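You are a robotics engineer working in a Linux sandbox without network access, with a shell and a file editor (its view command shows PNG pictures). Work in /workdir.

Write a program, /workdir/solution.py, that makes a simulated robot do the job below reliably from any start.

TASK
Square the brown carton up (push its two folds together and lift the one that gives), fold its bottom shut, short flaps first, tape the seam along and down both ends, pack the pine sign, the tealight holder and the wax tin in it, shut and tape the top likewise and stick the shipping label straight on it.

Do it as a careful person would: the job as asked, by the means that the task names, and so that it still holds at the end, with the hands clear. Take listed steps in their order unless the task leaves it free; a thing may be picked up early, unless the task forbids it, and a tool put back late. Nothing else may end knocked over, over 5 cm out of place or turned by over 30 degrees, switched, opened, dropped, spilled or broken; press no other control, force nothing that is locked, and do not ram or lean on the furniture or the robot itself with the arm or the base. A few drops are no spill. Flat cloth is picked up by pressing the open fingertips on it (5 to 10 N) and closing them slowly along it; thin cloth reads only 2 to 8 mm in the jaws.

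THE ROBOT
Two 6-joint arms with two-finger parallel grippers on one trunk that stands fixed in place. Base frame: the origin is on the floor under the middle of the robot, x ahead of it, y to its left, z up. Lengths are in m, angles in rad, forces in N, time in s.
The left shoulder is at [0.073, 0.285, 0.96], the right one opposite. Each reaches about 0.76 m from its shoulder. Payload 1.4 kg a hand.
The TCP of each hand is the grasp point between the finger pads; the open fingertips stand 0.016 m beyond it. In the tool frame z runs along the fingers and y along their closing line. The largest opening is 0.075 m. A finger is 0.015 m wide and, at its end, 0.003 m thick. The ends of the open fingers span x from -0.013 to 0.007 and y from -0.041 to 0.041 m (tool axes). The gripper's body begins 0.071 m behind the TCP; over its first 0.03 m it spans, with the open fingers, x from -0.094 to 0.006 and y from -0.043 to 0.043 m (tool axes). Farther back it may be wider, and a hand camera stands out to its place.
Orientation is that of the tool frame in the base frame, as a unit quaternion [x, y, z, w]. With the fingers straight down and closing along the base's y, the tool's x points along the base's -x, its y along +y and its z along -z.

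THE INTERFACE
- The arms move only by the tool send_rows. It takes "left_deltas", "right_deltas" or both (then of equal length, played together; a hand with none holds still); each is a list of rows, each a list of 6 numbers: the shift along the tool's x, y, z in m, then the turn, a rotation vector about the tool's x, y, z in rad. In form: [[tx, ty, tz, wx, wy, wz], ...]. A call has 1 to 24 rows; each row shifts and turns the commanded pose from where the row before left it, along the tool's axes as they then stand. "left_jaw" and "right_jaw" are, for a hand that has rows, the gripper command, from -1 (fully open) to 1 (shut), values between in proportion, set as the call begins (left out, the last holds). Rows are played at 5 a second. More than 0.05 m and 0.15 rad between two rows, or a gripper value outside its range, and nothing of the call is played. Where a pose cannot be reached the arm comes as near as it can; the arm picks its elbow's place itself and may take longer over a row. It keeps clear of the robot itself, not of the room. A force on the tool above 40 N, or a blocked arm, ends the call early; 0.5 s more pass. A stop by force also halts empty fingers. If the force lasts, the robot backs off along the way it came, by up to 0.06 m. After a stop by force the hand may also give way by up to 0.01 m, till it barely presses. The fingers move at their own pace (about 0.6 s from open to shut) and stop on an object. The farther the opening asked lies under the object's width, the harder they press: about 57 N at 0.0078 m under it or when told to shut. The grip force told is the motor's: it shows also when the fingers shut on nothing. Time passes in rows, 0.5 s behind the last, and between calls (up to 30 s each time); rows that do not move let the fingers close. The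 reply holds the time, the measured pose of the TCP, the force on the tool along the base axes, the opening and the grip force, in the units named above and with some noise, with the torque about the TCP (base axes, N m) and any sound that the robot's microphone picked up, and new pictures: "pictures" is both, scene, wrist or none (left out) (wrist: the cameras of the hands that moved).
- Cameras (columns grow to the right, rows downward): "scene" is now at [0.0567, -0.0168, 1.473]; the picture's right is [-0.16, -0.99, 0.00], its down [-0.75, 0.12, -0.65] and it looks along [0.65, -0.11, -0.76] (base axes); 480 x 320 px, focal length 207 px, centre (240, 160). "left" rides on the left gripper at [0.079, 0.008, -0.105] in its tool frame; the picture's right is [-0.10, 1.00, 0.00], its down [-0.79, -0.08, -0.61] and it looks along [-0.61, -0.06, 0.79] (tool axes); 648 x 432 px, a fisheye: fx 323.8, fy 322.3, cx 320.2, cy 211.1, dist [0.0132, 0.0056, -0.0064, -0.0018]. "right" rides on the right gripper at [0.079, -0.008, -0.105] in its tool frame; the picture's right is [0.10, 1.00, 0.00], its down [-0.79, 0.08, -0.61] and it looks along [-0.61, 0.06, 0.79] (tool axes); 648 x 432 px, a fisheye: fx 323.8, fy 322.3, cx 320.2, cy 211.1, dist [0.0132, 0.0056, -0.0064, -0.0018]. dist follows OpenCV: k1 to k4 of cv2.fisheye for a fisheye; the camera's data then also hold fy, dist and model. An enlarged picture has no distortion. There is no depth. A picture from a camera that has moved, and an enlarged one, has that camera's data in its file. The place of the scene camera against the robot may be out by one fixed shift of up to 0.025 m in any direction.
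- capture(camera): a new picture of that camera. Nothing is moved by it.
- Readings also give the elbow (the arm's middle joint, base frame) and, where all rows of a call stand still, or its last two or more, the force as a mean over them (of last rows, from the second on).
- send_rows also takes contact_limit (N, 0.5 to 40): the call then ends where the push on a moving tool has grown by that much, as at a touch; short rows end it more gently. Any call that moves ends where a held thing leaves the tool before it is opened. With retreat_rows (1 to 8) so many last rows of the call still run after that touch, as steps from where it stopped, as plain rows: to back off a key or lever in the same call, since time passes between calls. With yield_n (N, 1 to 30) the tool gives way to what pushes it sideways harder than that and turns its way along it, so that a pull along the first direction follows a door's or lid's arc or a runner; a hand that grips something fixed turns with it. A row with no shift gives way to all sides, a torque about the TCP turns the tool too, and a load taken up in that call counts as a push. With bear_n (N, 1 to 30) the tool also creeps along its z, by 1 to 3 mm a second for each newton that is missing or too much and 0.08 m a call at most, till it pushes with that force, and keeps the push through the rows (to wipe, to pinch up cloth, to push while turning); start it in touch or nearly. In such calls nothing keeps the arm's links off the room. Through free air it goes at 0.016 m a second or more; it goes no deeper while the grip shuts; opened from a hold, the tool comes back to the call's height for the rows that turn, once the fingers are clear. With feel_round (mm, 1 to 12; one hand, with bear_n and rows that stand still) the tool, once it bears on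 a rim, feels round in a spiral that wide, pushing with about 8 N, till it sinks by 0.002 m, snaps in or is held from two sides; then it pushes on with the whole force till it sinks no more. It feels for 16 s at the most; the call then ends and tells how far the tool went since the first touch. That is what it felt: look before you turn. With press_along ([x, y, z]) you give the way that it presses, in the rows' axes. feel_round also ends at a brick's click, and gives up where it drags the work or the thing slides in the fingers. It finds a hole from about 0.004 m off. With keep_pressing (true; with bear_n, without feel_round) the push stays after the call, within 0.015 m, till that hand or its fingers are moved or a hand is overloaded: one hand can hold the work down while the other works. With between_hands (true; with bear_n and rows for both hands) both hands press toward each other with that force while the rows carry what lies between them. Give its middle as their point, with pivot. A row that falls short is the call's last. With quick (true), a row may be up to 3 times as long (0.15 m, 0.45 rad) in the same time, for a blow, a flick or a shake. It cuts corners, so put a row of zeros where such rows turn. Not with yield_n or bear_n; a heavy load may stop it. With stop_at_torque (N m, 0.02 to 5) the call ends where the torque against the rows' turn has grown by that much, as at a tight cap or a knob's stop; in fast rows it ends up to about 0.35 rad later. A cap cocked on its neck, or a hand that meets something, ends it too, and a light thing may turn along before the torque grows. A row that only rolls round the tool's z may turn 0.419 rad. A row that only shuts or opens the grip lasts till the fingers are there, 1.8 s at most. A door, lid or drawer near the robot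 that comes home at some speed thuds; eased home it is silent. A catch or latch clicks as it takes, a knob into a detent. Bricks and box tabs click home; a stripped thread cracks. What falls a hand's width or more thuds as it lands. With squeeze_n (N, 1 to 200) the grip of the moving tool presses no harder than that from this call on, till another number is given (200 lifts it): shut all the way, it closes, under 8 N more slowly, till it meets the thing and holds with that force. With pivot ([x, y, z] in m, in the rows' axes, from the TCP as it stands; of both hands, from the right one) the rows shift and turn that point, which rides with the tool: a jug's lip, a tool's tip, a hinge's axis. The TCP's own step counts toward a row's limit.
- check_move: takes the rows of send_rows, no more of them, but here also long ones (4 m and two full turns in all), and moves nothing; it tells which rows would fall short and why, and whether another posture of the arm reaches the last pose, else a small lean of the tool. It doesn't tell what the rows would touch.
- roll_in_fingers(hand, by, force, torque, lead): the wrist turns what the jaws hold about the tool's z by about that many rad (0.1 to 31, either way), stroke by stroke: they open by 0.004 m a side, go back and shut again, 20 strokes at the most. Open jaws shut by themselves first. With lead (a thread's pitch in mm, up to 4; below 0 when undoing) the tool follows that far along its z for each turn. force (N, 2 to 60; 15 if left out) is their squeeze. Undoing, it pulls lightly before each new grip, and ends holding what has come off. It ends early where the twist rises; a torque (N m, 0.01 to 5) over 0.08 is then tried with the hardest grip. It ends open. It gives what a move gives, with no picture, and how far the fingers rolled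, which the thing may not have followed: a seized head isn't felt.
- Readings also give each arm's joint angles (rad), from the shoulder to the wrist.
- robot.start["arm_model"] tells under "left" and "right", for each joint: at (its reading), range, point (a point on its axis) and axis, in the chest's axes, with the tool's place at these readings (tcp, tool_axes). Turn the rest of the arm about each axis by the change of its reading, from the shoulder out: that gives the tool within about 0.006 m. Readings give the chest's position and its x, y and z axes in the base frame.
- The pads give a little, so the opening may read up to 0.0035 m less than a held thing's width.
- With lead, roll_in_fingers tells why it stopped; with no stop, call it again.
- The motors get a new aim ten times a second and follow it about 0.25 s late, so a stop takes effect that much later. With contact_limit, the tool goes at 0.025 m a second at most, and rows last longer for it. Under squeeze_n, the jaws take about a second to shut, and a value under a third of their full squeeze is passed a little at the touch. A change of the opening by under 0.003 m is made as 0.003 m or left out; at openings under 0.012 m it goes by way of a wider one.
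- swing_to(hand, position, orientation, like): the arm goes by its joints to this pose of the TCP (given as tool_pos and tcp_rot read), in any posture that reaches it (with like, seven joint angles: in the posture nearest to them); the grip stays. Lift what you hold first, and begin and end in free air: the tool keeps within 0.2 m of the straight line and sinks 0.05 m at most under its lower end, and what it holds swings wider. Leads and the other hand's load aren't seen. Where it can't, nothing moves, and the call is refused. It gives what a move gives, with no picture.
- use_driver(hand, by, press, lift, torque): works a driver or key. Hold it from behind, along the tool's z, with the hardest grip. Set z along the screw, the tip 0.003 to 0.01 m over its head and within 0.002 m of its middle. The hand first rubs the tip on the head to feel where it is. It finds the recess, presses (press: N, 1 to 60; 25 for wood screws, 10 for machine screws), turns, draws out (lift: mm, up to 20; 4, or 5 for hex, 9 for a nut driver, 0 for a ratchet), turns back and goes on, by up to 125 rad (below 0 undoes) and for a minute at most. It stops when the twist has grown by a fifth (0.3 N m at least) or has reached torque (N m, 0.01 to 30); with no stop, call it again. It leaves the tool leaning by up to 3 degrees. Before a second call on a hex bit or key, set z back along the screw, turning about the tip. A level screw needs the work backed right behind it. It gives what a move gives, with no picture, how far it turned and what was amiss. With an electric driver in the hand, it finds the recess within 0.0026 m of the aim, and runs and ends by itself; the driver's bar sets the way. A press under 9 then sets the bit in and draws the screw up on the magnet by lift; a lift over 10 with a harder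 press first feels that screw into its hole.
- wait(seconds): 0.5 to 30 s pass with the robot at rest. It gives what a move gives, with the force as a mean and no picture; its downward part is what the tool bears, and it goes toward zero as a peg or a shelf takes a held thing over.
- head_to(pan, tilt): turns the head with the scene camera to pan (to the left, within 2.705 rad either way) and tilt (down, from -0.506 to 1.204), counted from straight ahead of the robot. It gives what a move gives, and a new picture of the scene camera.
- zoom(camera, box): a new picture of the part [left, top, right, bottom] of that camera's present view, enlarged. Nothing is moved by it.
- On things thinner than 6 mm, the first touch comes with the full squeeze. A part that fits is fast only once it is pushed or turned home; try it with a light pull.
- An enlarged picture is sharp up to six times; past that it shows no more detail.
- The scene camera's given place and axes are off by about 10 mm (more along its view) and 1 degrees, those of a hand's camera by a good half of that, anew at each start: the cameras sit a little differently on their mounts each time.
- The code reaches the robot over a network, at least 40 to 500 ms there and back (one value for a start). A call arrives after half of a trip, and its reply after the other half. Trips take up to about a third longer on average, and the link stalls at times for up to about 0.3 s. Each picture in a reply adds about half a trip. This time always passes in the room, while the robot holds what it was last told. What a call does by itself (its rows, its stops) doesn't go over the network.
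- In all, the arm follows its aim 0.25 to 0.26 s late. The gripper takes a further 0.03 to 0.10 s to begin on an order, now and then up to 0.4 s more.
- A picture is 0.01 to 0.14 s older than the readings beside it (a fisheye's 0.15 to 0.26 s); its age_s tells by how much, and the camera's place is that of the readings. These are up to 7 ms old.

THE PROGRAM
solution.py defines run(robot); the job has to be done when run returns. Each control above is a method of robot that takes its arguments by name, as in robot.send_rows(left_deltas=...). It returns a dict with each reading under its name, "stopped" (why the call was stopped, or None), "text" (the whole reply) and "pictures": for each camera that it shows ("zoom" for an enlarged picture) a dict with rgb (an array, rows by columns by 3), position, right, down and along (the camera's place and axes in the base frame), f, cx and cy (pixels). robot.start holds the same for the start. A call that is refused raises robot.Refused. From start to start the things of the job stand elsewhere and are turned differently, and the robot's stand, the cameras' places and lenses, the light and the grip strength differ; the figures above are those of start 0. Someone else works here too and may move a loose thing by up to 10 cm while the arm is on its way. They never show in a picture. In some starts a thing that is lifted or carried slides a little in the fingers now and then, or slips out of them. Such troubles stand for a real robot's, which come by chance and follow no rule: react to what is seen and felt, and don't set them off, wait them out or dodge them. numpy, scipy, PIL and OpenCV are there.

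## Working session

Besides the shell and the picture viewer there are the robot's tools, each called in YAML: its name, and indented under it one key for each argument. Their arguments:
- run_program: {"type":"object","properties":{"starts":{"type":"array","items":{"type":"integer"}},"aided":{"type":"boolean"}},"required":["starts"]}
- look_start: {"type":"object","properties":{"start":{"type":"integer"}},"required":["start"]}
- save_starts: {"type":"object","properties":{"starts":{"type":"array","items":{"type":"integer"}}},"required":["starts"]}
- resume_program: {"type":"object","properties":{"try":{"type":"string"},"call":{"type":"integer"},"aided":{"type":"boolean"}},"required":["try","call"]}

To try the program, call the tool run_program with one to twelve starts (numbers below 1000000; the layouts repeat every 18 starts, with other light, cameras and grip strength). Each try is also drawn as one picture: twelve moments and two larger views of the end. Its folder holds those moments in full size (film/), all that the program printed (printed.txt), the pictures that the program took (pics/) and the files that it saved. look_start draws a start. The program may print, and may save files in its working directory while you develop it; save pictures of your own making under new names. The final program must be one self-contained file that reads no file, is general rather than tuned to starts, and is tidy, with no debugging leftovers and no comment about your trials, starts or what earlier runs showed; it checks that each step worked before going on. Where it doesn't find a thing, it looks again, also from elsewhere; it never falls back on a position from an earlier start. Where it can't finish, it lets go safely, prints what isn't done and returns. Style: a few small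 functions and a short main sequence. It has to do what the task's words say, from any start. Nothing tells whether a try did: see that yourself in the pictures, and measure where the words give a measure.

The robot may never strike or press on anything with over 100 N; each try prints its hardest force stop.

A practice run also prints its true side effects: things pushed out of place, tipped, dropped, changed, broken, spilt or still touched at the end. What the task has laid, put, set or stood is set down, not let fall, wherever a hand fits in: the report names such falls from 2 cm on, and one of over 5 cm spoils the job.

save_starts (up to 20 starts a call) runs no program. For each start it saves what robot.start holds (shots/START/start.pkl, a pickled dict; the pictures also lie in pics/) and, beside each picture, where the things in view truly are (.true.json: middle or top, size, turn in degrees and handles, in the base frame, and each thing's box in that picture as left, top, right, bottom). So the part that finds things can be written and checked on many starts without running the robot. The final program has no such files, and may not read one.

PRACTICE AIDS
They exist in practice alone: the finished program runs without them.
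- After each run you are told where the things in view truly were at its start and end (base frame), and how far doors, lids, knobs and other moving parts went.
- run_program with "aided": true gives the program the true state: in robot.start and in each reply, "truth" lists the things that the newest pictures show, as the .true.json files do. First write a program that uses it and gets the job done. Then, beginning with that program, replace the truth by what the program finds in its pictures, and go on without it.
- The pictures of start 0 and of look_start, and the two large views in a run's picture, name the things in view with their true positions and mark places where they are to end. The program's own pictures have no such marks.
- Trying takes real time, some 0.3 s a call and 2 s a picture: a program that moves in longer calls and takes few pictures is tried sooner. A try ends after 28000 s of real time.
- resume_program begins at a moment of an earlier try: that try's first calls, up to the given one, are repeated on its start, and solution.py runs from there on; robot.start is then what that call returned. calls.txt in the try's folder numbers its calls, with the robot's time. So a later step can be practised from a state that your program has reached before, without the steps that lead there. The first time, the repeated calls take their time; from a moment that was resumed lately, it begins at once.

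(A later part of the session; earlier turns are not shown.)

```bash
cd /workdir; wc src/*.py dev/*.py; cat src/a_geometry.py src/c_things.py
```

```text
    99    290   2345 src/a_geometry.py
   290   1943  14633 src/b_arms.py
   105    651   4603 src/c_things.py
   218   1528  12446 src/d_eyes.py
   175   1022   7936 src/d_find.py
   174   1093  10244 src/d_head.py
   199   1343  10613 src/e_square.py
   163   1156   8941 src/f_turn.py
   133   1031   8325 src/g_flaps.py
   152    875   7281 src/h_tape.py
    79    468   4042 src/i_pack.py
    94    522   4446 src/j_label.py
    65    253   2457 src/y_flow.py
   195    925  13321 dev/aid.py
    28     82   1858 dev/col.py
    16     37    928 dev/e1.py
    39    110   2251 dev/e10.py
    31     80   1756 dev/e11.py
    26     66   1650 dev/e12.py
     4      7    137 dev/e13.py
    26     73   1692 dev/e14.py
    19     52    953 dev/e15.py
    25     66   1245 dev/e16.py
    11     19    695 dev/e17.py
    18     47    925 dev/e18.py
    13     36   1165 dev/e19.py
    26     69   1492 dev/e2.py
    18     67   1347 dev/e20.py
     5     11    150 dev/e21.py
    39    154   2380 dev/e22.py
    21     73   1159 dev/e23.py
    16     47    922 dev/e24.py
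     5      9    188 dev/e25.py
    25     93   2017 dev/e26.py
    19     75   1503 dev/e27.py
    10     25    662 dev/e28.py
    14     36    917 dev/e29.py
    32     80   1727 dev/e3.py
    26     71   2005 dev/e30.py
    21     58   1377 dev/e31.py
    16     23    868 dev/e4.py
    36    107   2321 dev/e5.py
    39     94   1893 dev/e6.py
    36    108   2136 dev/e7.py
    17     39   1196 dev/e8.py
    20     61   1228 dev/e9.py
    12     36    731 dev/f1.py
    10     41    559 dev/f2.py
    13     32    747 dev/f3.py
    17     57   1055 dev/f4.py
    21     75   1135 dev/fitj.py
    44     98   1895 dev/kin.py
     4     20    293 dev/l1.py
     9     44    652 dev/lay.py
    25     62   1365 dev/lib0.py
   119    419   7665 dev/lib1.py
    54    159   3353 dev/lib2.py
   191    641  12676 dev/lib3.py
    27    113   2497 dev/lo.py
     3      6     76 dev/m1.py
     6     23    662 dev/m2.py
     8     20    472 dev/m3.py
    11     28    507 dev/mont.py
     6     45    625 dev/o.py
    20     78   1257 dev/off.py
    16     52   1142 dev/ortho.py
    23     80   1310 dev/p1.py
     6     24    458 dev/p2.py
    12     51   1089 dev/r1.py
    31     90   1673 dev/s1.py
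    11     33    487 dev/s2.py
    33    109   1660 dev/s3.py
     7     27    456 dev/sub.py
    32    130   2371 dev/t1.py
    26    101   1651 dev/t2.py
    15     45   1200 dev/t3.py
    14     60   1077 dev/tp.py
     8     22    369 dev/v1.py
    20     76   1355 dev/v2.py
     8     25    572 dev/v3.py
    16     75    960 dev/v4.py
    64    243   3977 dev/vis.py
    30    107   1815 dev/vt.py
  3810  18422 216220 total
"""Square up a flat carton, close and tape its bottom, pack it, close and tape its top, and label it."""
import functools
import itertools
from collections import namedtuple

import cv2
import numpy as np
from scipy.optimize import least_squares
from scipy.spatial.transform import Rotation as Rot

# ---------------------------------------------------------------- geometry

AHEAD, LEFT, UP = np.eye(3)
ZERO = np.zeros(3)
SIDE = {'left': 1.0, 'right': -1.0}
OTHER = {'left': 'right', 'right': 'left'}
TABLE = 0.74
BOARD = TABLE + 0.015
TIP = np.array([-0.003, 0.0, 0.016])


class Trouble(Exception):
    """A step did not go as planned."""


def expect(holds, what):
    if not holds:
        raise Trouble(what)


def norm(v):
    return np.linalg.norm(v, axis=-1)


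def unit(v):
    return np.asarray(v, float) / norm(v)[..., None]


def cos(degrees):
    return np.cos(np.radians(degrees))


def sin(degrees):
    return np.sin(np.radians(degrees))


def wrap(degrees, period=360):
    return (degrees + period / 2) % period - period / 2


def turn(axis, degrees):
    return Rot.from_rotvec(unit(axis) * np.radians(degrees)).as_matrix()


def yawed(degrees):
    c, s = cos(degrees), sin(degrees)
    return np.array([[c, -s, 0], [s, c, 0], [0, 0, 1]])


def yaw_of(v):
    return np.degrees(np.arctan2(v[1], v[0]))


def frame(z, x):
    """Axes with the given z, and with x as near to the given x as can be."""
    z = unit(z)
    x = unit(x - z * (x @ z))
    return np.column_stack([x, np.cross(z, x), z])


def on_table(point):
    return np.array([point[0], point[1], TABLE])


class Pose(namedtuple('Pose', 'point axes force at', defaults=(ZERO, TIP))):
    """Where the work point `at` (tool axes) is to be, how the tool is turned, and with what force it pushes."""

    @property
    def tcp(self):
        return self.point - self.axes @ self.at

    def moved(self, by):
        return self._replace(point=self.point + by)

    def back(self, by):
        return self.moved(-by * self.axes[:, 2])

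    def pushing(self, force):
        return self._replace(force=force)


class Block(namedtuple('Block', 'middle axes half')):
    """A thing's bounding box."""

    def gap(self, points):
        out = np.abs((points - self.middle) @ self.axes) - self.half
        return norm(np.maximum(out, 0)) + np.minimum(out.max(-1), 0)


# ---------------------------------------------------------------- the things

LYING, BOTTOM_UP, LYING_TAPED, UPRIGHT = range(4)
NEAR, FAR, LEFT_END, RIGHT_END = range(4)
HALF_LENGTH, HALF_WIDTH, LONG_HINGE, SHORT_HINGE, FLAP = 0.105, 0.075, 0.051, 0.047, 0.075
CARD, FLAT = 0.0035, 2
OPEN, SHUT = (0, 0, 0, 0), (90, 90, 90, 90)


class Carton(namedtuple('Carton', 'foot yaw turns skew flaps taped', defaults=(90, OPEN, False))):
    """foot: the middle of the side it rests on. turns: how often it has been tipped away from the robot.
    skew: the angle between its walls. flaps: how far the four flaps that point up are folded in; taped: whether for good."""

    @property
    def axes(self):
        return yawed(self.yaw)

    @property
    def across(self):
        return self.axes[:, 0]

    @property
    def along(self):
        return self.axes[:, 1]

    @property
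    def middle(self):
        if self.turns == LYING:
            return self.foot + HALF_WIDTH * (sin(self.skew) * UP - cos(self.skew) * self.along) + CARD * UP
        return self.foot + {BOTTOM_UP: LONG_HINGE + FLAP, LYING_TAPED: HALF_WIDTH + CARD, UPRIGHT: 0.054}[self.turns] * UP

    @property
    def top(self):
        return self.middle + 0.053 * UP

    def fold(self, skew):
        """Where the fold that gives is, with the lying carton opened to skew."""
        return self.foot - (HALF_LENGTH + 0.15 * cos(skew)) * self.along + (0.15 * sin(skew) + CARD) * UP

    def faces(self):
        """Walls and flaps, each as a corner and two sides."""
        axis, along, side = (self.axes @ turn(LEFT, 90 * self.turns)).T
        slant = sin(self.skew) * side - cos(self.skew) * along
        end = sin(self.skew) * along + cos(self.skew) * side
        sign = -1 if self.turns == UPRIGHT else 1
        walls = [(-sign * HALF_WIDTH * slant, 2 * HALF_LENGTH * along, -sign * side, LONG_HINGE),
                 (sign * HALF_WIDTH * slant, 2 * HALF_LENGTH * along, sign * side, LONG_HINGE),
                 (HALF_LENGTH * along, 2 * HALF_WIDTH * slant, end, SHORT_HINGE),
                 (-HALF_LENGTH * along, 2 * HALF_WIDTH * slant, -end, SHORT_HINGE)]
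        bottom = self.flaps if self.turns == BOTTOM_UP else OPEN if self.turns == LYING else SHUT
        top = self.flaps if self.turns == UPRIGHT else OPEN
        faces = []
        for (middle, run, out, hinge), *angles in zip(walls, bottom, top):
            corner = self.middle + middle + 0.003 * out - run / 2
            faces.append((corner - hinge * axis, run, 2 * hinge * axis))
            faces += [(corner + k * hinge * axis + 0.015 * run, 0.97 * run, FLAP * (k * cos(a) * axis - sin(a) * out))
                      for k, a in zip((-1, 1), angles)]
        return np.array(faces)

    def corners(self):
        faces = self.faces()
        return np.vstack([faces[:, 0] + a * faces[:, 1] + b * faces[:, 2] for a in (0, 0.5, 1) for b in (0, 1)])

    def block(self):
        corners = self.corners() @ self.axes
        return Block(self.axes @ (corners.max(0) + corners.min(0)) / 2, self.axes, np.ptp(corners, axis=0) / 2)


ROLLER = 0.012
ROLL = np.array([-0.109, 0.059, 0])
GUN_BALLS = [(x, 0.0335, 0, 0.016) for x in np.linspace(-0.165, -0.282, 5)] + [(-0.025, 0.018, 0, 0.026), (-0.06, 0.03, 0, 0.028)]
GUN_BALLS = np.array(GUN_BALLS + [(*(ROLL + 0.028 * yawed(a)[0]), 0.03) for a in range(0, 360, 60)])


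class Gun(namedtuple('Gun', 'roller axes')):
    """The tape gun. Its x runs from the handle to the roller, its y toward the roll's side."""

    def block(self):
        return Block(self.roller + self.axes @ [-0.1415, 0.0505, 0], self.axes, np.array([0.154, 0.063, 0.029]))


class Hold(namedtuple('Hold', 'at axes')):
    """The gun's roller and axes in the tool's axes."""

    def pose(self, gun, force=ZERO):
        return Pose(gun.roller, gun.axes @ self.axes.T, force, self.at)

    def gun(self, tcp, axes):
        return Gun(tcp + axes @ self.at, axes @ self.axes)

    def load(self):
        held = np.column_stack([self.at + GUN_BALLS[:, :3] @ self.axes.T, GUN_BALLS[:, 3]])
        return held, 4.5, self.at + self.axes @ [-0.125, 0.045, 0]


def handle_hold(side, slant, behind):
    """A hold on the handle, with the hand's camera toward the roller (side -1) or away from it (side 1)."""
    z, y = np.array([cos(slant), 0, -sin(slant)]), side * LEFT
    axes = np.array([np.cross(y, z), y, z])
    return Hold(-axes @ ([-behind, 0.0335, 0] + 0.002 * z), axes)


GOODS = {'pine sign': (0.14, 0.05, 0.019), 'tealight holder': (0.052, 0.052, 0.04), 'wax tin': (0.056, 0.056, 0.028)}
LABEL = (0.114, 0.076, 0.0002)
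```

```bash
cd /workdir; cat src/b_arms.py
```

```text
# ---------------------------------------------------------------- the arms

LOW = np.array([-2.5, -1.536, 0.3, -1.536, -1.536, -2.059])
HIGH = np.array([2.5, 2.059, 3.054, 1.536, 1.536, 2.059])
DRAG = np.array([0.005, 0.016, 0.019, 0.02, 0.018, 0.013])
STIFFNESS = np.array([80.0, 80, 80, 10, 10, 10])
PLATE = Block(np.array([-0.04, 0, 0.875]), np.eye(3), np.array([0.2, 0.42, 0.022]))
PALM = [(x, y, -0.085, 0.016) for x in (-0.08, -0.044, -0.008) for y in (-0.035, 0, 0.035)]
PALM += [(0.085, 0, -0.112, 0.022), (0.04, 0, -0.12, 0.01), (-0.044, 0, -0.11, 0.03), (-0.044, 0, -0.166, 0.03)]
FINGER = np.array([(-0.044, 0.034, -0.068, 0.014), (-0.032, 0.021, -0.046, 0.014), (-0.018, 0.008, -0.022, 0.011)])
BODY_BALLS = 11 + len(PALM) + 2 * len(FINGER) + 2


def shoulder(hand):
    return np.array([0.06, 0.3 * SIDE[hand], 0.96])


def chain(hand, q):
    """The tool's place and axes, and points along the arm, for joint angles q."""
    yaw, lift, elbow, pitch, side, roll = np.moveaxis(q, -1, 0)[..., None]
    out = np.cos(yaw) * AHEAD + np.sin(yaw) * LEFT

    def ray(angle):
        return np.cos(angle) * out + np.sin(angle) * UP

    fore = np.pi / 2 - lift - elbow
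    points = [shoulder(hand) + 0.02 * out]
    for length, angle in ((0.264, fore + elbow), (0.06, fore + np.pi / 2), (0.245, fore), (0.074, fore - pitch)):
        points.append(points[-1] + length * ray(angle))
    z = np.cos(side) * ray(fore - pitch) + np.sin(side) * np.cross(UP, out)
    under = ray(fore - pitch - np.pi / 2)
    x = np.cos(roll) * under + np.sin(roll) * np.cross(z, under)
    return points[-1] + 0.044 * x + 0.1662 * z, np.stack([x, np.cross(z, x), z], -1), points


def solve(hand, tcp, axes):
    """Joint angles for a pose, and by how much the tightest joint keeps within its range."""
    x, z = axes[..., 0], axes[..., 2]
    w = tcp - 0.1662 * z - 0.044 * x - shoulder(hand)
    out = unit(w * [1, 1, 0])
    side = np.arcsin(np.clip((z * np.cross(UP, out)).sum(-1), -1, 1))
    dip = np.arctan2(-z[..., 2], (z * out).sum(-1))
    r, h = norm(w[..., :2]) - 0.02 - 0.074 * np.cos(dip), w[..., 2] + 0.074 * np.sin(dip)
    a, b, d = 0.264, np.hypot(0.245, 0.06), np.hypot(r, h)
    upper = np.arctan2(h, r) + np.arccos(np.clip((a * a + d * d - b * b) / (2 * a * d), -1, 1))
    fore = np.arctan2(h - a * np.sin(upper), r - a * np.cos(upper)) - np.arctan2(0.06, 0.245)
    under = -np.sin(dip)[..., None] * out - np.cos(dip)[..., None] * UP
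    roll = np.arctan2((x * np.cross(z, under)).sum(-1), (x * under).sum(-1))
    q = np.stack([np.arctan2(w[..., 1], w[..., 0]), np.pi / 2 - upper, upper - fore, dip + fore, side, roll], -1)
    return q, np.minimum(np.minimum(q - LOW, HIGH - q).min(-1), 10 * (a + b - d))


def joints(hand, poses):
    return solve(hand, np.array([p.tcp for p in poses]), np.array([p.axes for p in poses]))


def jacobian(hand, q, at):
    tcp, axes, _ = chain(hand, q + 1e-4 * np.eye(7, 6))
    points = tcp + axes @ at
    return (points[:6] - points[6]) / 1e-4


def balls(hand, q, opening=0.0, held=()):
    """Balls (x, y, z, radius) that fill the arm, the hand and what it holds, all but the fingertips."""
    tcp, axes, (root, elbow, bend, wrist, knuckle) = chain(hand, q)
    fingers = [(FINGER + [0, opening / 2, 0, 0]) * [1, k, 1, 1] for k in (-1, 1)]
    tool = np.vstack([PALM, *fingers, np.reshape(held, (-1, 4))])
    links = [(root, elbow, k, 0.042) for k in (0.4, 0.7, 1)] + [(bend, wrist, k / 6, 0.037) for k in range(7)]
    links += [(wrist, knuckle, 0.6, 0.042)]
    middles = np.concatenate([np.stack([a + k * (b - a) for a, b, k, _ in links], -2),
                              tcp[..., None, :] + tool[:, :3] @ np.swapaxes(axes, -1, -2)], -2)
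    radii = np.broadcast_to([link[3] for link in links] + list(tool[:, 3]), middles.shape[:-1])
    return np.concatenate([middles, radii[..., None]], -1)


def apart(a, b):
    a, b = a[..., :, None, :], b[..., None, :, :]
    return (norm(a[..., :3] - b[..., :3]) - a[..., 3] - b[..., 3]).min((-1, -2))


class Arm:
    """One soft arm. It is led ahead of its joints' friction and bent by the force that is wanted."""

    def __init__(self, name, tcp, axes):
        self.name = name
        self.opening = 0.075
        self.take()
        self.restart(tcp, axes)

    def restart(self, tcp, axes, sure=False):
        self.command, self.aim, self.sure = (tcp, axes), Pose(tcp + axes @ TIP, axes), sure
        self.lead, self.bias = np.zeros(6), ZERO

    def take(self, held=(), weight=0.0, weight_at=ZERO, origin=None):
        """Note the load, as balls in the tool's axes, and the pose in which it was taken."""
        self.held, self.weight, self.weight_at, self.origin = held, weight, weight_at, origin

    def balls(self, q):
        tips = [(-0.003, k * self.opening / 2, 0.008, 0.01) for k in (-1, 1)]
        return balls(self.name, q, self.opening, [*tips, *self.held])

    def row(self, aim):
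        """Step the command toward aim, and give that step as a row."""
        before, q = joints(self.name, [self.aim, aim])[0]
        self.aim, self.lead = aim, np.clip(self.lead + 8 * (q - before), -DRAG, DRAG)
        torque = jacobian(self.name, q, aim.at) @ aim.force + self.weight * jacobian(self.name, q, self.weight_at) @ UP
        q = solve(self.name, aim.tcp + self.bias, aim.axes)[0] + self.lead + torque / STIFFNESS
        tcp, axes, _ = chain(self.name, np.clip(q, LOW + 0.02, HIGH - 0.02))
        p, R = self.command
        shift, spin = R.T @ (tcp - p), Rot.from_matrix(R.T @ axes).as_rotvec()
        k = 1 / max(1, norm(shift) / 0.049, norm(spin) / 0.148)
        self.command = p + k * R @ shift, R @ Rot.from_rotvec(k * spin).as_matrix()
        return [float(k * v) for v in (*shift, *spin)]


def between(a, b, k):
    start = a.tcp + a.axes @ b.at
    spin = Rot.from_matrix(a.axes.T @ b.axes).as_rotvec()
    return Pose(start + k * (b.point - start), a.axes @ Rot.from_rotvec(k * spin).as_matrix(),
                a.force + k * (b.force - a.force), b.at)


def row_count(a, b, step):
    shift = norm(a.tcp + a.axes @ b.at - b.point) / step
    spin = Rot.from_matrix(a.axes.T @ b.axes).magnitude() / min(0.13, 0.06 + 3 * step)
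    return int(np.ceil(max(1, shift, spin, norm(b.force - a.force) / 2.5) - 1e-6))


class Arms:
    """Both arms, the newest readings, and the things that the arms have to keep clear of."""

    def __init__(self, robot):
        self.robot, self.reply, self.things, self.heard = robot, robot.start, {}, set()
        self.arm = {hand: Arm(hand, *self.reading(hand)) for hand in SIDE}
        self.chance = np.random.default_rng(0)

    def reading(self, hand):
        return np.array(self.reply[hand + '_tool_pos']), Rot.from_quat(self.reply[hand + '_tcp_rot']).as_matrix()

    def aim(self, hand):
        return self.arm[hand].aim

    def where(self, hand, at=None):
        tcp, axes = self.reading(hand)
        return tcp + axes @ (self.aim(hand).at if at is None else at)

    def lag(self, hand):
        return self.aim(hand).point - self.where(hand)

    def gap(self, hand):
        return self.reply[hand + '_finger_gap']

    def body(self, hand):
        return self.arm[hand].balls(solve(hand, *self.reading(hand))[0])

    def move(self, step=0.03, rest=0, opening=None, **ways):
        """Lead each named hand through its pose or list of poses; two hands keep in step."""
        ways = {h: [self.aim(h)] + ([w] if isinstance(w, Pose) else list(w)) for h, w in ways.items()}
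        rows = {hand: [] for hand in ways}
        for i in range(1, min(map(len, ways.values()))):
            count = max(row_count(w[i - 1], w[i], step) for w in ways.values())
            for hand, w in ways.items():
                rows[hand] += [self.arm[hand].row(between(w[i - 1], w[i], (k + 1) / count)) for k in range(count)]
        jaws = {} if opening is None else opening if isinstance(opening, dict) else dict.fromkeys(ways, opening)
        for hand, width in jaws.items():
            self.arm[hand].opening = width
        rows = {hand + '_deltas': r + [[0.0] * 6] * rest for hand, r in rows.items()}
        jaws = {hand + '_jaw': 1 - width / 0.0375 for hand, width in jaws.items()}
        for i in range(0, max(map(len, rows.values())), 24):
            self.reply = self.robot.send_rows(**{key: r[i:i + 24] for key, r in rows.items()}, **jaws)
            self.heard.update(word for line in self.reply['text'].split('\n') if line.startswith('heard') for word in line.replace(',', ' ').split())
            if self.reply['stopped'] or 'out of reach' in self.reply['text']:
                for hand in ways:
                    self.arm[hand].restart(*self.reading(hand))
                raise Trouble('the arm was stopped: ' + (self.reply['stopped'] or 'out of reach'))

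    def grip(self, **openings):
        self.move(rest=4, opening=openings, **{hand: self.aim(hand) for hand in openings})

    def trim(self, hand, *directions):
        """Make up for what the hand lags behind its aim, in all directions or in the given ones."""
        lag, arm = self.lag(hand), self.arm[hand]
        arm.bias = np.clip(arm.bias + 0.8 * (sum(d * (d @ lag) for d in directions) if directions else lag), -0.03, 0.03)

    def reach(self, step=0.012, **poses):
        """Move hands through free air to their poses, and make up for what they fall short."""
        self.move(step=step, rest=1, **poses)
        for _ in range(2):
            if max(norm(self.lag(hand)) for hand in poses) < 0.005:
                return
            for hand in poses:
                self.trim(hand)
            self.move(rest=2, **poses)

    def clearance(self, body, ignore=()):
        middles, radii = body[..., :3], body[..., 3]
        gaps = [thing.gap(middles) for name, thing in self.things.items() if name not in ignore]
        gaps = np.min([middles[..., 2] - TABLE, PLATE.gap(middles), *gaps], 0) - radii
        return np.minimum(gaps.min(-1), apart(body[..., :2, :], body[..., 11:, :]))

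    def room(self, ignore=(), opening=0.0, **ways):
        """How much room (m) the arms have in the tightest of these poses; a joint near its end counts as tight."""
        rooms, bodies = [], []
        for hand, poses in ways.items():
            q, margin = joints(hand, poses)
            width = opening.get(hand, 0.0) if isinstance(opening, dict) else opening
            bodies.append(balls(hand, q, width, self.arm[hand].held))
            rooms += [margin.min() / 6, self.clearance(bodies[-1], ignore).min()]
        return min(rooms + [apart(*bodies).min() + 0.01] if len(bodies) == 2 else rooms)

    def route(self, hand, goal, other, ignore):
        """Joint angles along a smooth way to goal that keeps clear of the things and of the other arm's way."""
        arm, t = self.arm[hand], np.linspace(0, 1, len(other))[:, None]
        a, b = np.clip(joints(hand, [arm.aim, goal])[0], LOW, HIGH)

        def way(bends):
            return np.clip(a + t * (b - a) + 3 * t * (1 - t) * ((1 - t) * bends[:, :1] + t * bends[:, 1:]), LOW, HIGH)

        def shortfall(bends):
            body = arm.balls(way(bends))
            gaps = np.minimum(self.clearance(body, ignore), apart(body[..., 5::2, :], other[..., 5::2, :]) - 0.015)
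            need = np.minimum(gaps[0, 0] + 0.12 * t.T, gaps[0, -1] + 0.12 * (1 - t.T))
            return np.maximum(np.minimum(need, 0.03) - gaps, 0).max(1)

        raised = np.array([joints(hand, [pose.back(0.02).moved(by * UP) for pose in (arm.aim, goal)])[0] for by in (0.05, 0.12)])
        tries = np.concatenate([np.zeros((1, 2, 6)), raised - [(2 * a + b) / 3, (a + 2 * b) / 3]])
        for spread in (0.35, 0.35, 0.25, 0.25, 0.15, 0.15, 0.1, 0.1):
            best = tries[None, np.argmin(100 * shortfall(tries) + 0.2 * norm(tries).sum(1))]
            if shortfall(best)[0] < 0.002:
                break
            tries = np.concatenate([best, best + spread * self.chance.normal(size=(100, 2, 6))])
        return way(best)[0]

    def travel(self, opening=None, ignore=(), **goals):
        """Bring hands through free air to their goals, and settle them there."""
        for hand in goals:
            if not self.arm[hand].sure:
                self.resume(hand)
        bodies, ways = {hand: np.repeat(self.body(hand)[None], 17, 0) for hand in SIDE}, {}
        for hand, goal in goals.items():
            ways[hand] = self.route(hand, goal, bodies[OTHER[hand]], ignore)
            bodies[hand] = self.arm[hand].balls(ways[hand])
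            self.arm[hand].bias = ZERO
        stride = max(np.abs(np.diff(q, axis=0)).max() for q in ways.values())
        every = max(k for k in (1, 2, 4) if k == 1 or k * stride < 0.12)
        for hand, q in ways.items():
            tcp, axes, _ = chain(hand, q[every:-1:every])
            ways[hand] = [Pose(p, R, ZERO, ZERO) for p, R in zip(tcp, axes)] + [goals[hand]]
        self.move(step=0.045, rest=1, opening=opening, **ways)
        for hand in goals:
            self.trim(hand)

    def resume(self, hand):
        """Tell the arm its pose anew, as the command is not known after a stop."""
        tcp, axes, _ = chain(hand, np.clip(solve(hand, *self.reading(hand))[0], LOW + 0.02, HIGH - 0.02))
        self.reply = self.robot.swing_to(hand=hand, position=tcp.tolist(), orientation=Rot.from_matrix(axes).as_quat().tolist())
        self.arm[hand].restart(tcp, axes, sure=True)

    def withdraw(self, *hands, by=0.04):
        """Ease off, and draw the fingers back and up out of the work."""
        aims = {hand: self.aim(hand).pushing(ZERO) for hand in hands}
        self.move(step=0.015, **{hand: [aim, aim.back(by).moved(0.4 * by * UP)] for hand, aim in aims.items()})

    def set_down(self, hand, pose, opening):
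        self.travel(**{hand: pose.moved(0.03 * UP)})
        self.move(step=0.006, rest=1, **{hand: pose.moved(-0.004 * UP)})
        self.arm[hand].take()
        self.move(**{hand: pose})
        self.grip(**{hand: opening})
        self.move(step=0.02, **{hand: pose.back(0.08)})

    def park(self, *hands):
        """Take hands up and aside, out of the head's view."""
        self.travel(**{h: Pose(np.array([0.22, 0.5 * SIDE[h], 0.985]), down(50 * SIDE[h])) for h in hands or SIDE})


def down(yaw=0.0):
    """Fingers straight down, the hand's camera on the side that is nearest at yaw 0."""
    return yawed(yaw) @ np.diag([-1.0, 1, -1])


def in_step(*moments):
    return {hand: [moment[hand] for moment in moments] for hand in moments[0]}


def best(score, *choices):
    """The combination of choices that scores highest; of equals, the first."""
    return max(itertools.product(*choices), key=lambda c: score(*c))
```

```bash
cd /workdir; cat src/e_square.py src/y_flow.py
```

```text
# ---------------------------------------------------------------- squaring up


def aimed(box, ahead=0, aside=0, spin=0):
    """Fingers down, then pointed ahead and to the left by so many degrees."""
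    return box.axes @ turn(AHEAD, aside) @ turn(LEFT, -ahead) @ down(spin)


def approach(arms, look, poses, **how):
    """Bring hands to their poses before a thing, and follow it if it has been moved meanwhile."""
    thing = look()
    for _ in range(4):
        goals = poses(thing)
        arms.travel(**goals, **how)
        thing = look()
        if all(norm(pose.point - goals[hand].point) < 0.012 for hand, pose in poses(thing).items()):
            return thing
    raise Trouble('it does not stay in its place')


def board_gaps(arms, box):
    corners = box.corners() * [1, 1, 0] + (TABLE + 0.007) * UP
    return [arms.things[name].gap(corners).min() for name in ('black board', 'red board', 'leaflet')]


def pin(box, style, inward, height):
    """The left fingertips at the carton's near (side 1) or far edge, where the lower layer stands out a little.
    They come inward by a swing about the shoulder, which keeps their height."""
    side, lean, aside = style
    arm = box.foot + 0.04 * box.along - 0.1255 * side * box.across - shoulder('left')
    swing = yawed(np.degrees(inward / (np.cross(UP, arm) @ box.across)) * side)
    return Pose(shoulder('left') + swing @ arm + height * UP, swing @ aimed(box, side * lean, aside, -90))


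def pin_style(arms, eyes, box):
    """The best way to pin the carton where it lies, and the room that it leaves."""
    def room(*style):
        poses = [pin(box, style, inward, 0.005) for inward in (-0.022, 0.01)]
        on_top = pin(box, style, -0.014, 0).point[0] - eyes.table_edge
        return min(0.01, on_top, arms.room(['carton'], left=poses)) - 0.0002 * (14 - style[1])

    style = best(room, (1, -1), (14, 8), (-5, -20))
    return style, room(*style)


def flat_place(arms, eyes, box):
    def at(x, y):
        return box._replace(foot=on_table([x, y]), yaw=0)

    def merit(x):
        return pin_style(arms, eyes, at(x, 0.02))[1] + min(board_gaps(arms, at(x, 0.02))[2], 0.03) - 0.02 * abs(x - 0.39)

    x, = best(merit, max(0.315, eyes.table_edge + 0.1) + np.arange(0, 0.13, 0.01))
    return at(x, *best(lambda y: min(*board_gaps(arms, at(x, y))[:2], 0.03) - 0.05 * abs(y - 0.03), np.arange(-0.1, 0.2, 0.005)))


def lay_out(arms, eyes):
    """Drag the flat carton to where there is room beside both folds and at one of its open edges."""
    def hands(box, height=0.0, force=0.0):
        axes = {hand: aimed(box, np.interp(box.foot[0], [0.33, 0.45], [3, 18]), -15 * SIDE[hand]) for hand in SIDE}
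        return {hand: Pose(box.foot + ahead * box.across + s * box.along + (0.008 + height) * UP, axes[hand], -force * UP)
                for hand, s in (('left', 0.05), ('right', -0.2))}

    box = eyes.box
    goal = flat_place(arms, eyes, box)
    ahead = max(0, 0.335 - min(box.foot[0], goal.foot[0]))
    for _ in range(4):
        if (norm(box.foot - goal.foot) < 0.03 and abs(box.yaw) < 5 and min(board_gaps(arms, box)) > min(board_gaps(arms, goal)) - 0.01
                and pin_style(arms, eyes, box)[1] > 0.001):
            return
        box = approach(arms, eyes.carton, lambda box: hands(box, 0.035), opening=0)
        arms.move(step=0.012, rest=1, **in_step(hands(box), hands(box, 0, 8), hands(goal, 0, 8)))
        for _ in range(2):
            for hand in SIDE:
                arms.trim(hand, AHEAD, LEFT)
            arms.move(rest=1, **hands(goal, 0, 8))
        arms.move(step=0.015, **in_step(hands(goal, 0, 2), hands(goal, 0.05)))
        box = eyes.carton(foot=goal.foot, yaw=0)


def pin_lower_layer(arms, eyes, style):
    """Bring the fingertips over the lower layer till they meet the upper one, and press down there."""
    hover = 0.0055
    for _ in range(4):
        box = eyes.carton()
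        arms.move(step=0.008, rest=1, left=[pin(box, style, -0.015, height) for height in (0.02, -0.008)])
        floor, height = arms.where('left')[2], -0.005
        for _ in range(10):
            short = floor + hover - arms.where('left')[2]
            if short < 0.0007:
                break
            height += min(short, 0.003)
            arms.move(left=pin(box, style, -0.015, height))
        arms.move(rest=1, left=[pin(box, style, inward, height) for inward in np.linspace(-0.015, 0.007, 8)])
        came_at = arms.where('left')[2] - floor
        arms.move(step=0.003, rest=2, left=[pin(box, style, 0.009, height - 0.008), pin(box, style, 0.009, floor - TABLE + CARD).pushing(-16 * UP)])
        rests_at = arms.where('left')[2] - floor  # DEV log(arms, 'came %.4f rests %.4f' % (came_at, rests_at))
        if 0.001 < rests_at < 0.0055:
            return eyes.carton()
        hover = np.clip(came_at + (0.0015 if rests_at < 0.003 else -0.002), 0.0045, 0.008)
        arms.move(step=0.01, left=[pin(box, style, 0.006, 0.012), pin(box, style, -0.005, 0.02)])
    raise Trouble('the lower layer is not pinned')


def loosen(arms, eyes):
    """Start the stiff folds: hold the lower layer down, and push the fold that gives up toward that finger."""
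    def finger(box, skew, out=0.0, height=0.0):
        under = 0.006 * (sin(skew) * box.along + cos(skew) * UP)
        return Pose(box.fold(skew) - 0.07 * style[0] * box.across - under - out * box.along + height * UP, aimed(box, 4, 30))

    def push(skew, force, press=0.0):
        pose = finger(box, skew, 0, floor)
        way = unit(held.point - pose.point)
        return dict(left=held.pushing(-18 * UP - 0.6 * force * way * [1, 1, 0]), right=pose.pushing(force * way - press * UP))

    style = pin_style(arms, eyes, eyes.box)[0]
    approach(arms, eyes.carton, lambda box: dict(left=pin(box, style, -0.015, 0.03), right=finger(box, 0, 0.02, 0.035)), opening=0)
    box = pin_lower_layer(arms, eyes, style)
    held = Pose(arms.where('left'), arms.aim('left').axes)
    arms.move(step=0.006, rest=1, right=[finger(box, 0, 0.012, height) for height in (0.025, -0.005)])
    floor = arms.where('right')[2] - TABLE
    arms.move(step=0.004, rest=1, right=[finger(box, 1, 0.012, floor + 0.002), finger(box, 1, -0.004, floor + 0.001)])
    arms.move(step=0.006, rest=2, **in_step(push(1, 2, 2), push(1, 8, 3)))
    for stage in ((10, 11), (17, 14), (23, 15), (26, 17)):
        arms.move(step=0.006, rest=2, **push(*stage))
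        if arms.where('right')[2] - floor > box.fold(15)[2] or norm(arms.lag('right')) > 0.035:
            break
    arms.move(rest=6, **{hand: arms.aim(hand) for hand in SIDE})
    arms.move(step=0.01, **in_step(push(18, 6), push(8, 1)))
    arms.move(step=0.015, left=[held, pin(box, style, -0.005, 0.06)], right=[finger(box, 0, 0.025, z) for z in (0.02, 0.05)])
    eyes.foresee(skew=FLAT)


def push_folds(arms, eyes):
    """Push the two folds together and lift the one that gives, till the carton leans the other way."""
    def hands(box, skew, force=0.0, lean=0.0, out=0.0, height=0.0):
        foot = box.foot - 0.012 * box.across
        fixed, gives = foot + HALF_LENGTH * box.along, box._replace(foot=foot).fold(skew)
        way = unit(gives - fixed)
        left = fixed + (0.003 + out) * box.along + (floor['left'] + 0.001 + height) * UP
        right = gives - (0.009 + out) * box.along + (floor['right'] + height - 0.15 * sin(bite) - CARD) * UP
        return dict(left=Pose(left, aimed(box, ahead, -lean), force * way * [1, 1, 0.3]),
                    right=Pose(right, aimed(box, ahead, np.interp(skew, [10, 70], [10, 0])), -force * way))

    def push(*stages, rest=1):
        arms.move(step=0.008, rest=rest, **in_step(*(hands(box, *stage) for stage in stages)))

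    box, floor = eyes.box, dict.fromkeys(SIDE, 0.0)
    bite, ahead = min(box.skew, 8), np.interp(box.foot[0], [0.35, 0.47], [5, 20])
    box = approach(arms, eyes.carton, lambda box: hands(box, box.skew, 0, 0, 0.014, 0.035), opening=0)
    arms.move(step=0.005, rest=1, **hands(box, bite, 0, 0, 0.014, -0.008))
    floor = {hand: arms.where(hand)[2] - TABLE for hand in SIDE}
    push((box.skew, 0, 0, 0.014, 0.003), (box.skew, 0, 0, -0.004, 0.002), rest=2)
    for stage in ((box.skew, 8), (12, 12), (28, 12), (45, 11)):
        push((max(stage[0], box.skew), stage[1]), rest=2)
    box = eyes.carton(skew=45)
    expect(box.skew > 28, 'the carton does not open')
    push((60, 8, 3))
    box = box._replace(foot=box.foot + min(0, -0.09 - box.foot[1]) * box.along)
    push((62, 6, 8))
    box = eyes.carton(foot=box.foot + arms.lag('right') * [0, -1, 0], skew=62)
    floor['left'] = arms.where('left')[2] - TABLE
    push((65, 6, 10), (78, 5, 25), (90, 4, 35), (100, 4, 42), (110, 4, 50), (124, 4, 55), rest=15)
    arms.move(step=0.012, **in_step(*(hands(box, skew, 0, 45) for skew in (105, 90, 75, 60)), hands(box, 60, 0, 45, 0.03, 0.05)))
    eyes.foresee(skew=75)


def press_over(arms, eyes):
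    """Lean the carton over as far as its folds go, from where it springs back to square."""
    def finger(box, skew, height=0.0, force=0.0):
        moment = 0.55 * np.clip((skew - box.skew) / 48, 0, 1)
        push = (moment / 0.15 + force * cos(skew)) / sin(skew) * box.along - force * UP
        return Pose(box.fold(skew) + 0.025 * box.along + (CARD + height) * UP, aimed(box, 8, 5), push if force else ZERO)

    def stop(box, out=0.0, height=0.0, force=0.0):
        return Pose(box.foot + (HALF_LENGTH + CARD + out) * box.along + (0.006 + height) * UP, aimed(box, 10, -48), -force * box.along)

    box = approach(arms, eyes.carton, lambda box: dict(left=stop(box, 0.02, 0.02), right=finger(box, box.skew, 0.03)), opening=0)
    arms.move(step=0.005, rest=1, left=stop(box, 0.002), right=finger(box, box.skew, -0.006))
    height = (arms.where('right') - finger(box, box.skew).point)[2]
    arms.move(step=0.007, **in_step(*(dict(left=stop(box, 0, 0, 2), right=finger(box, skew, height, 6)) for skew in np.linspace(box.skew, 105, 4))))
    arms.move(step=0.015, left=[stop(box, 0.05, 0.02), stop(box, 0.11, 0.05)])
    arms.move(step=0.007, rest=10, right=[finger(box, skew, height, 6) for skew in (115, 127, 139)])
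    arms.move(step=0.01, right=[finger(box, skew, height, 5) for skew in (125, 112, 104)] + [finger(box, 98, height), finger(box, 98, 0.05)])
    eyes.foresee(skew=90)


def square_up(arms, eyes):
    for _ in range(6):
        skew = eyes.carton().skew
        if abs(skew - 90) < 4:
            return
        if skew < 15:
            lay_out(arms, eyes)
            loosen(arms, eyes)
        (push_folds if skew < 55 else press_over)(arms, eyes)
    raise Trouble('the carton is not square')




# ---------------------------------------------------------------- the job


def look_round(arms, eyes):
    arms.park()
    eyes.survey()
    eyes.site = choose_site(arms, eyes.box)
    eyes.gun_places = dict(home=eyes.lying_gun, stand=gun_stand(arms))
    for name in GOODS:
        eyes.good(name)


def ease_bottom(arms, eyes):
    ease_short_flaps(arms, eyes, eyes.site, (-45, 10))


STEPS = [('finding the things', look_round),
         ('laying the tape gun aside', move_gun, 'stand'),
         ('squaring the carton up', square_up),
         ('standing it bottom up', turn_to, BOTTOM_UP),
         ('easing the short bottom flaps', ease_bottom),
         ('folding the short bottom flaps', fold_short_flaps),
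         ('shutting and taping the bottom', seal),
         ('turning the carton upright', turn_to, UPRIGHT),
         ('opening it wide', open_up),
         *((f'packing the {name}', pack, name) for name in GOODS),
         ('folding the short top flaps', fold_short_flaps),
         ('shutting and taping the top', seal),
         ('putting the tape gun back', move_gun, 'home'),
         ('sticking the label on', stick_label)]
TRIES = 4


def let_go(arms, eyes):
    """Ease off, put back what is carried and take both hands out of the way."""
    for hand, arm in arms.arm.items():
        here = Pose(arms.where(hand, TIP), arms.reading(hand)[1])
        arm.bias, carries = ZERO, arm.origin is not None and arms.gap(hand) > 0.01
        if not carries:
            arm.take()
        arms.move(rest=3, opening=None if carries or arms.gap(hand) < 0.0005 else max(0.03, arm.opening), **{hand: here})
        for _ in range(4):
            arms.withdraw(hand)
            if arms.things['carton'].gap(arms.where(hand)) > 0.02:
                break
        if carries:
            arms.move(step=0.015, **{hand: arms.aim(hand).moved(0.06 * UP)})
            arms.set_down(hand, arm.origin, 0.075)
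    arms.park()


def attempt(arms, eyes, title, step, *what):
    """Do a step; after trouble, let go, look at everything anew and try it again. Tells whether it is done."""
    for count in range(TRIES):
        try:
            if count:
                let_go(arms, eyes)
                eyes.take_stock()
            step(arms, eyes, *what)
            return True
        except (Trouble, arms.robot.Refused) as trouble:
            print(f'Trouble {title}: {trouble}')  # DEV troubled(arms, eyes, title, trouble)
    return False
```

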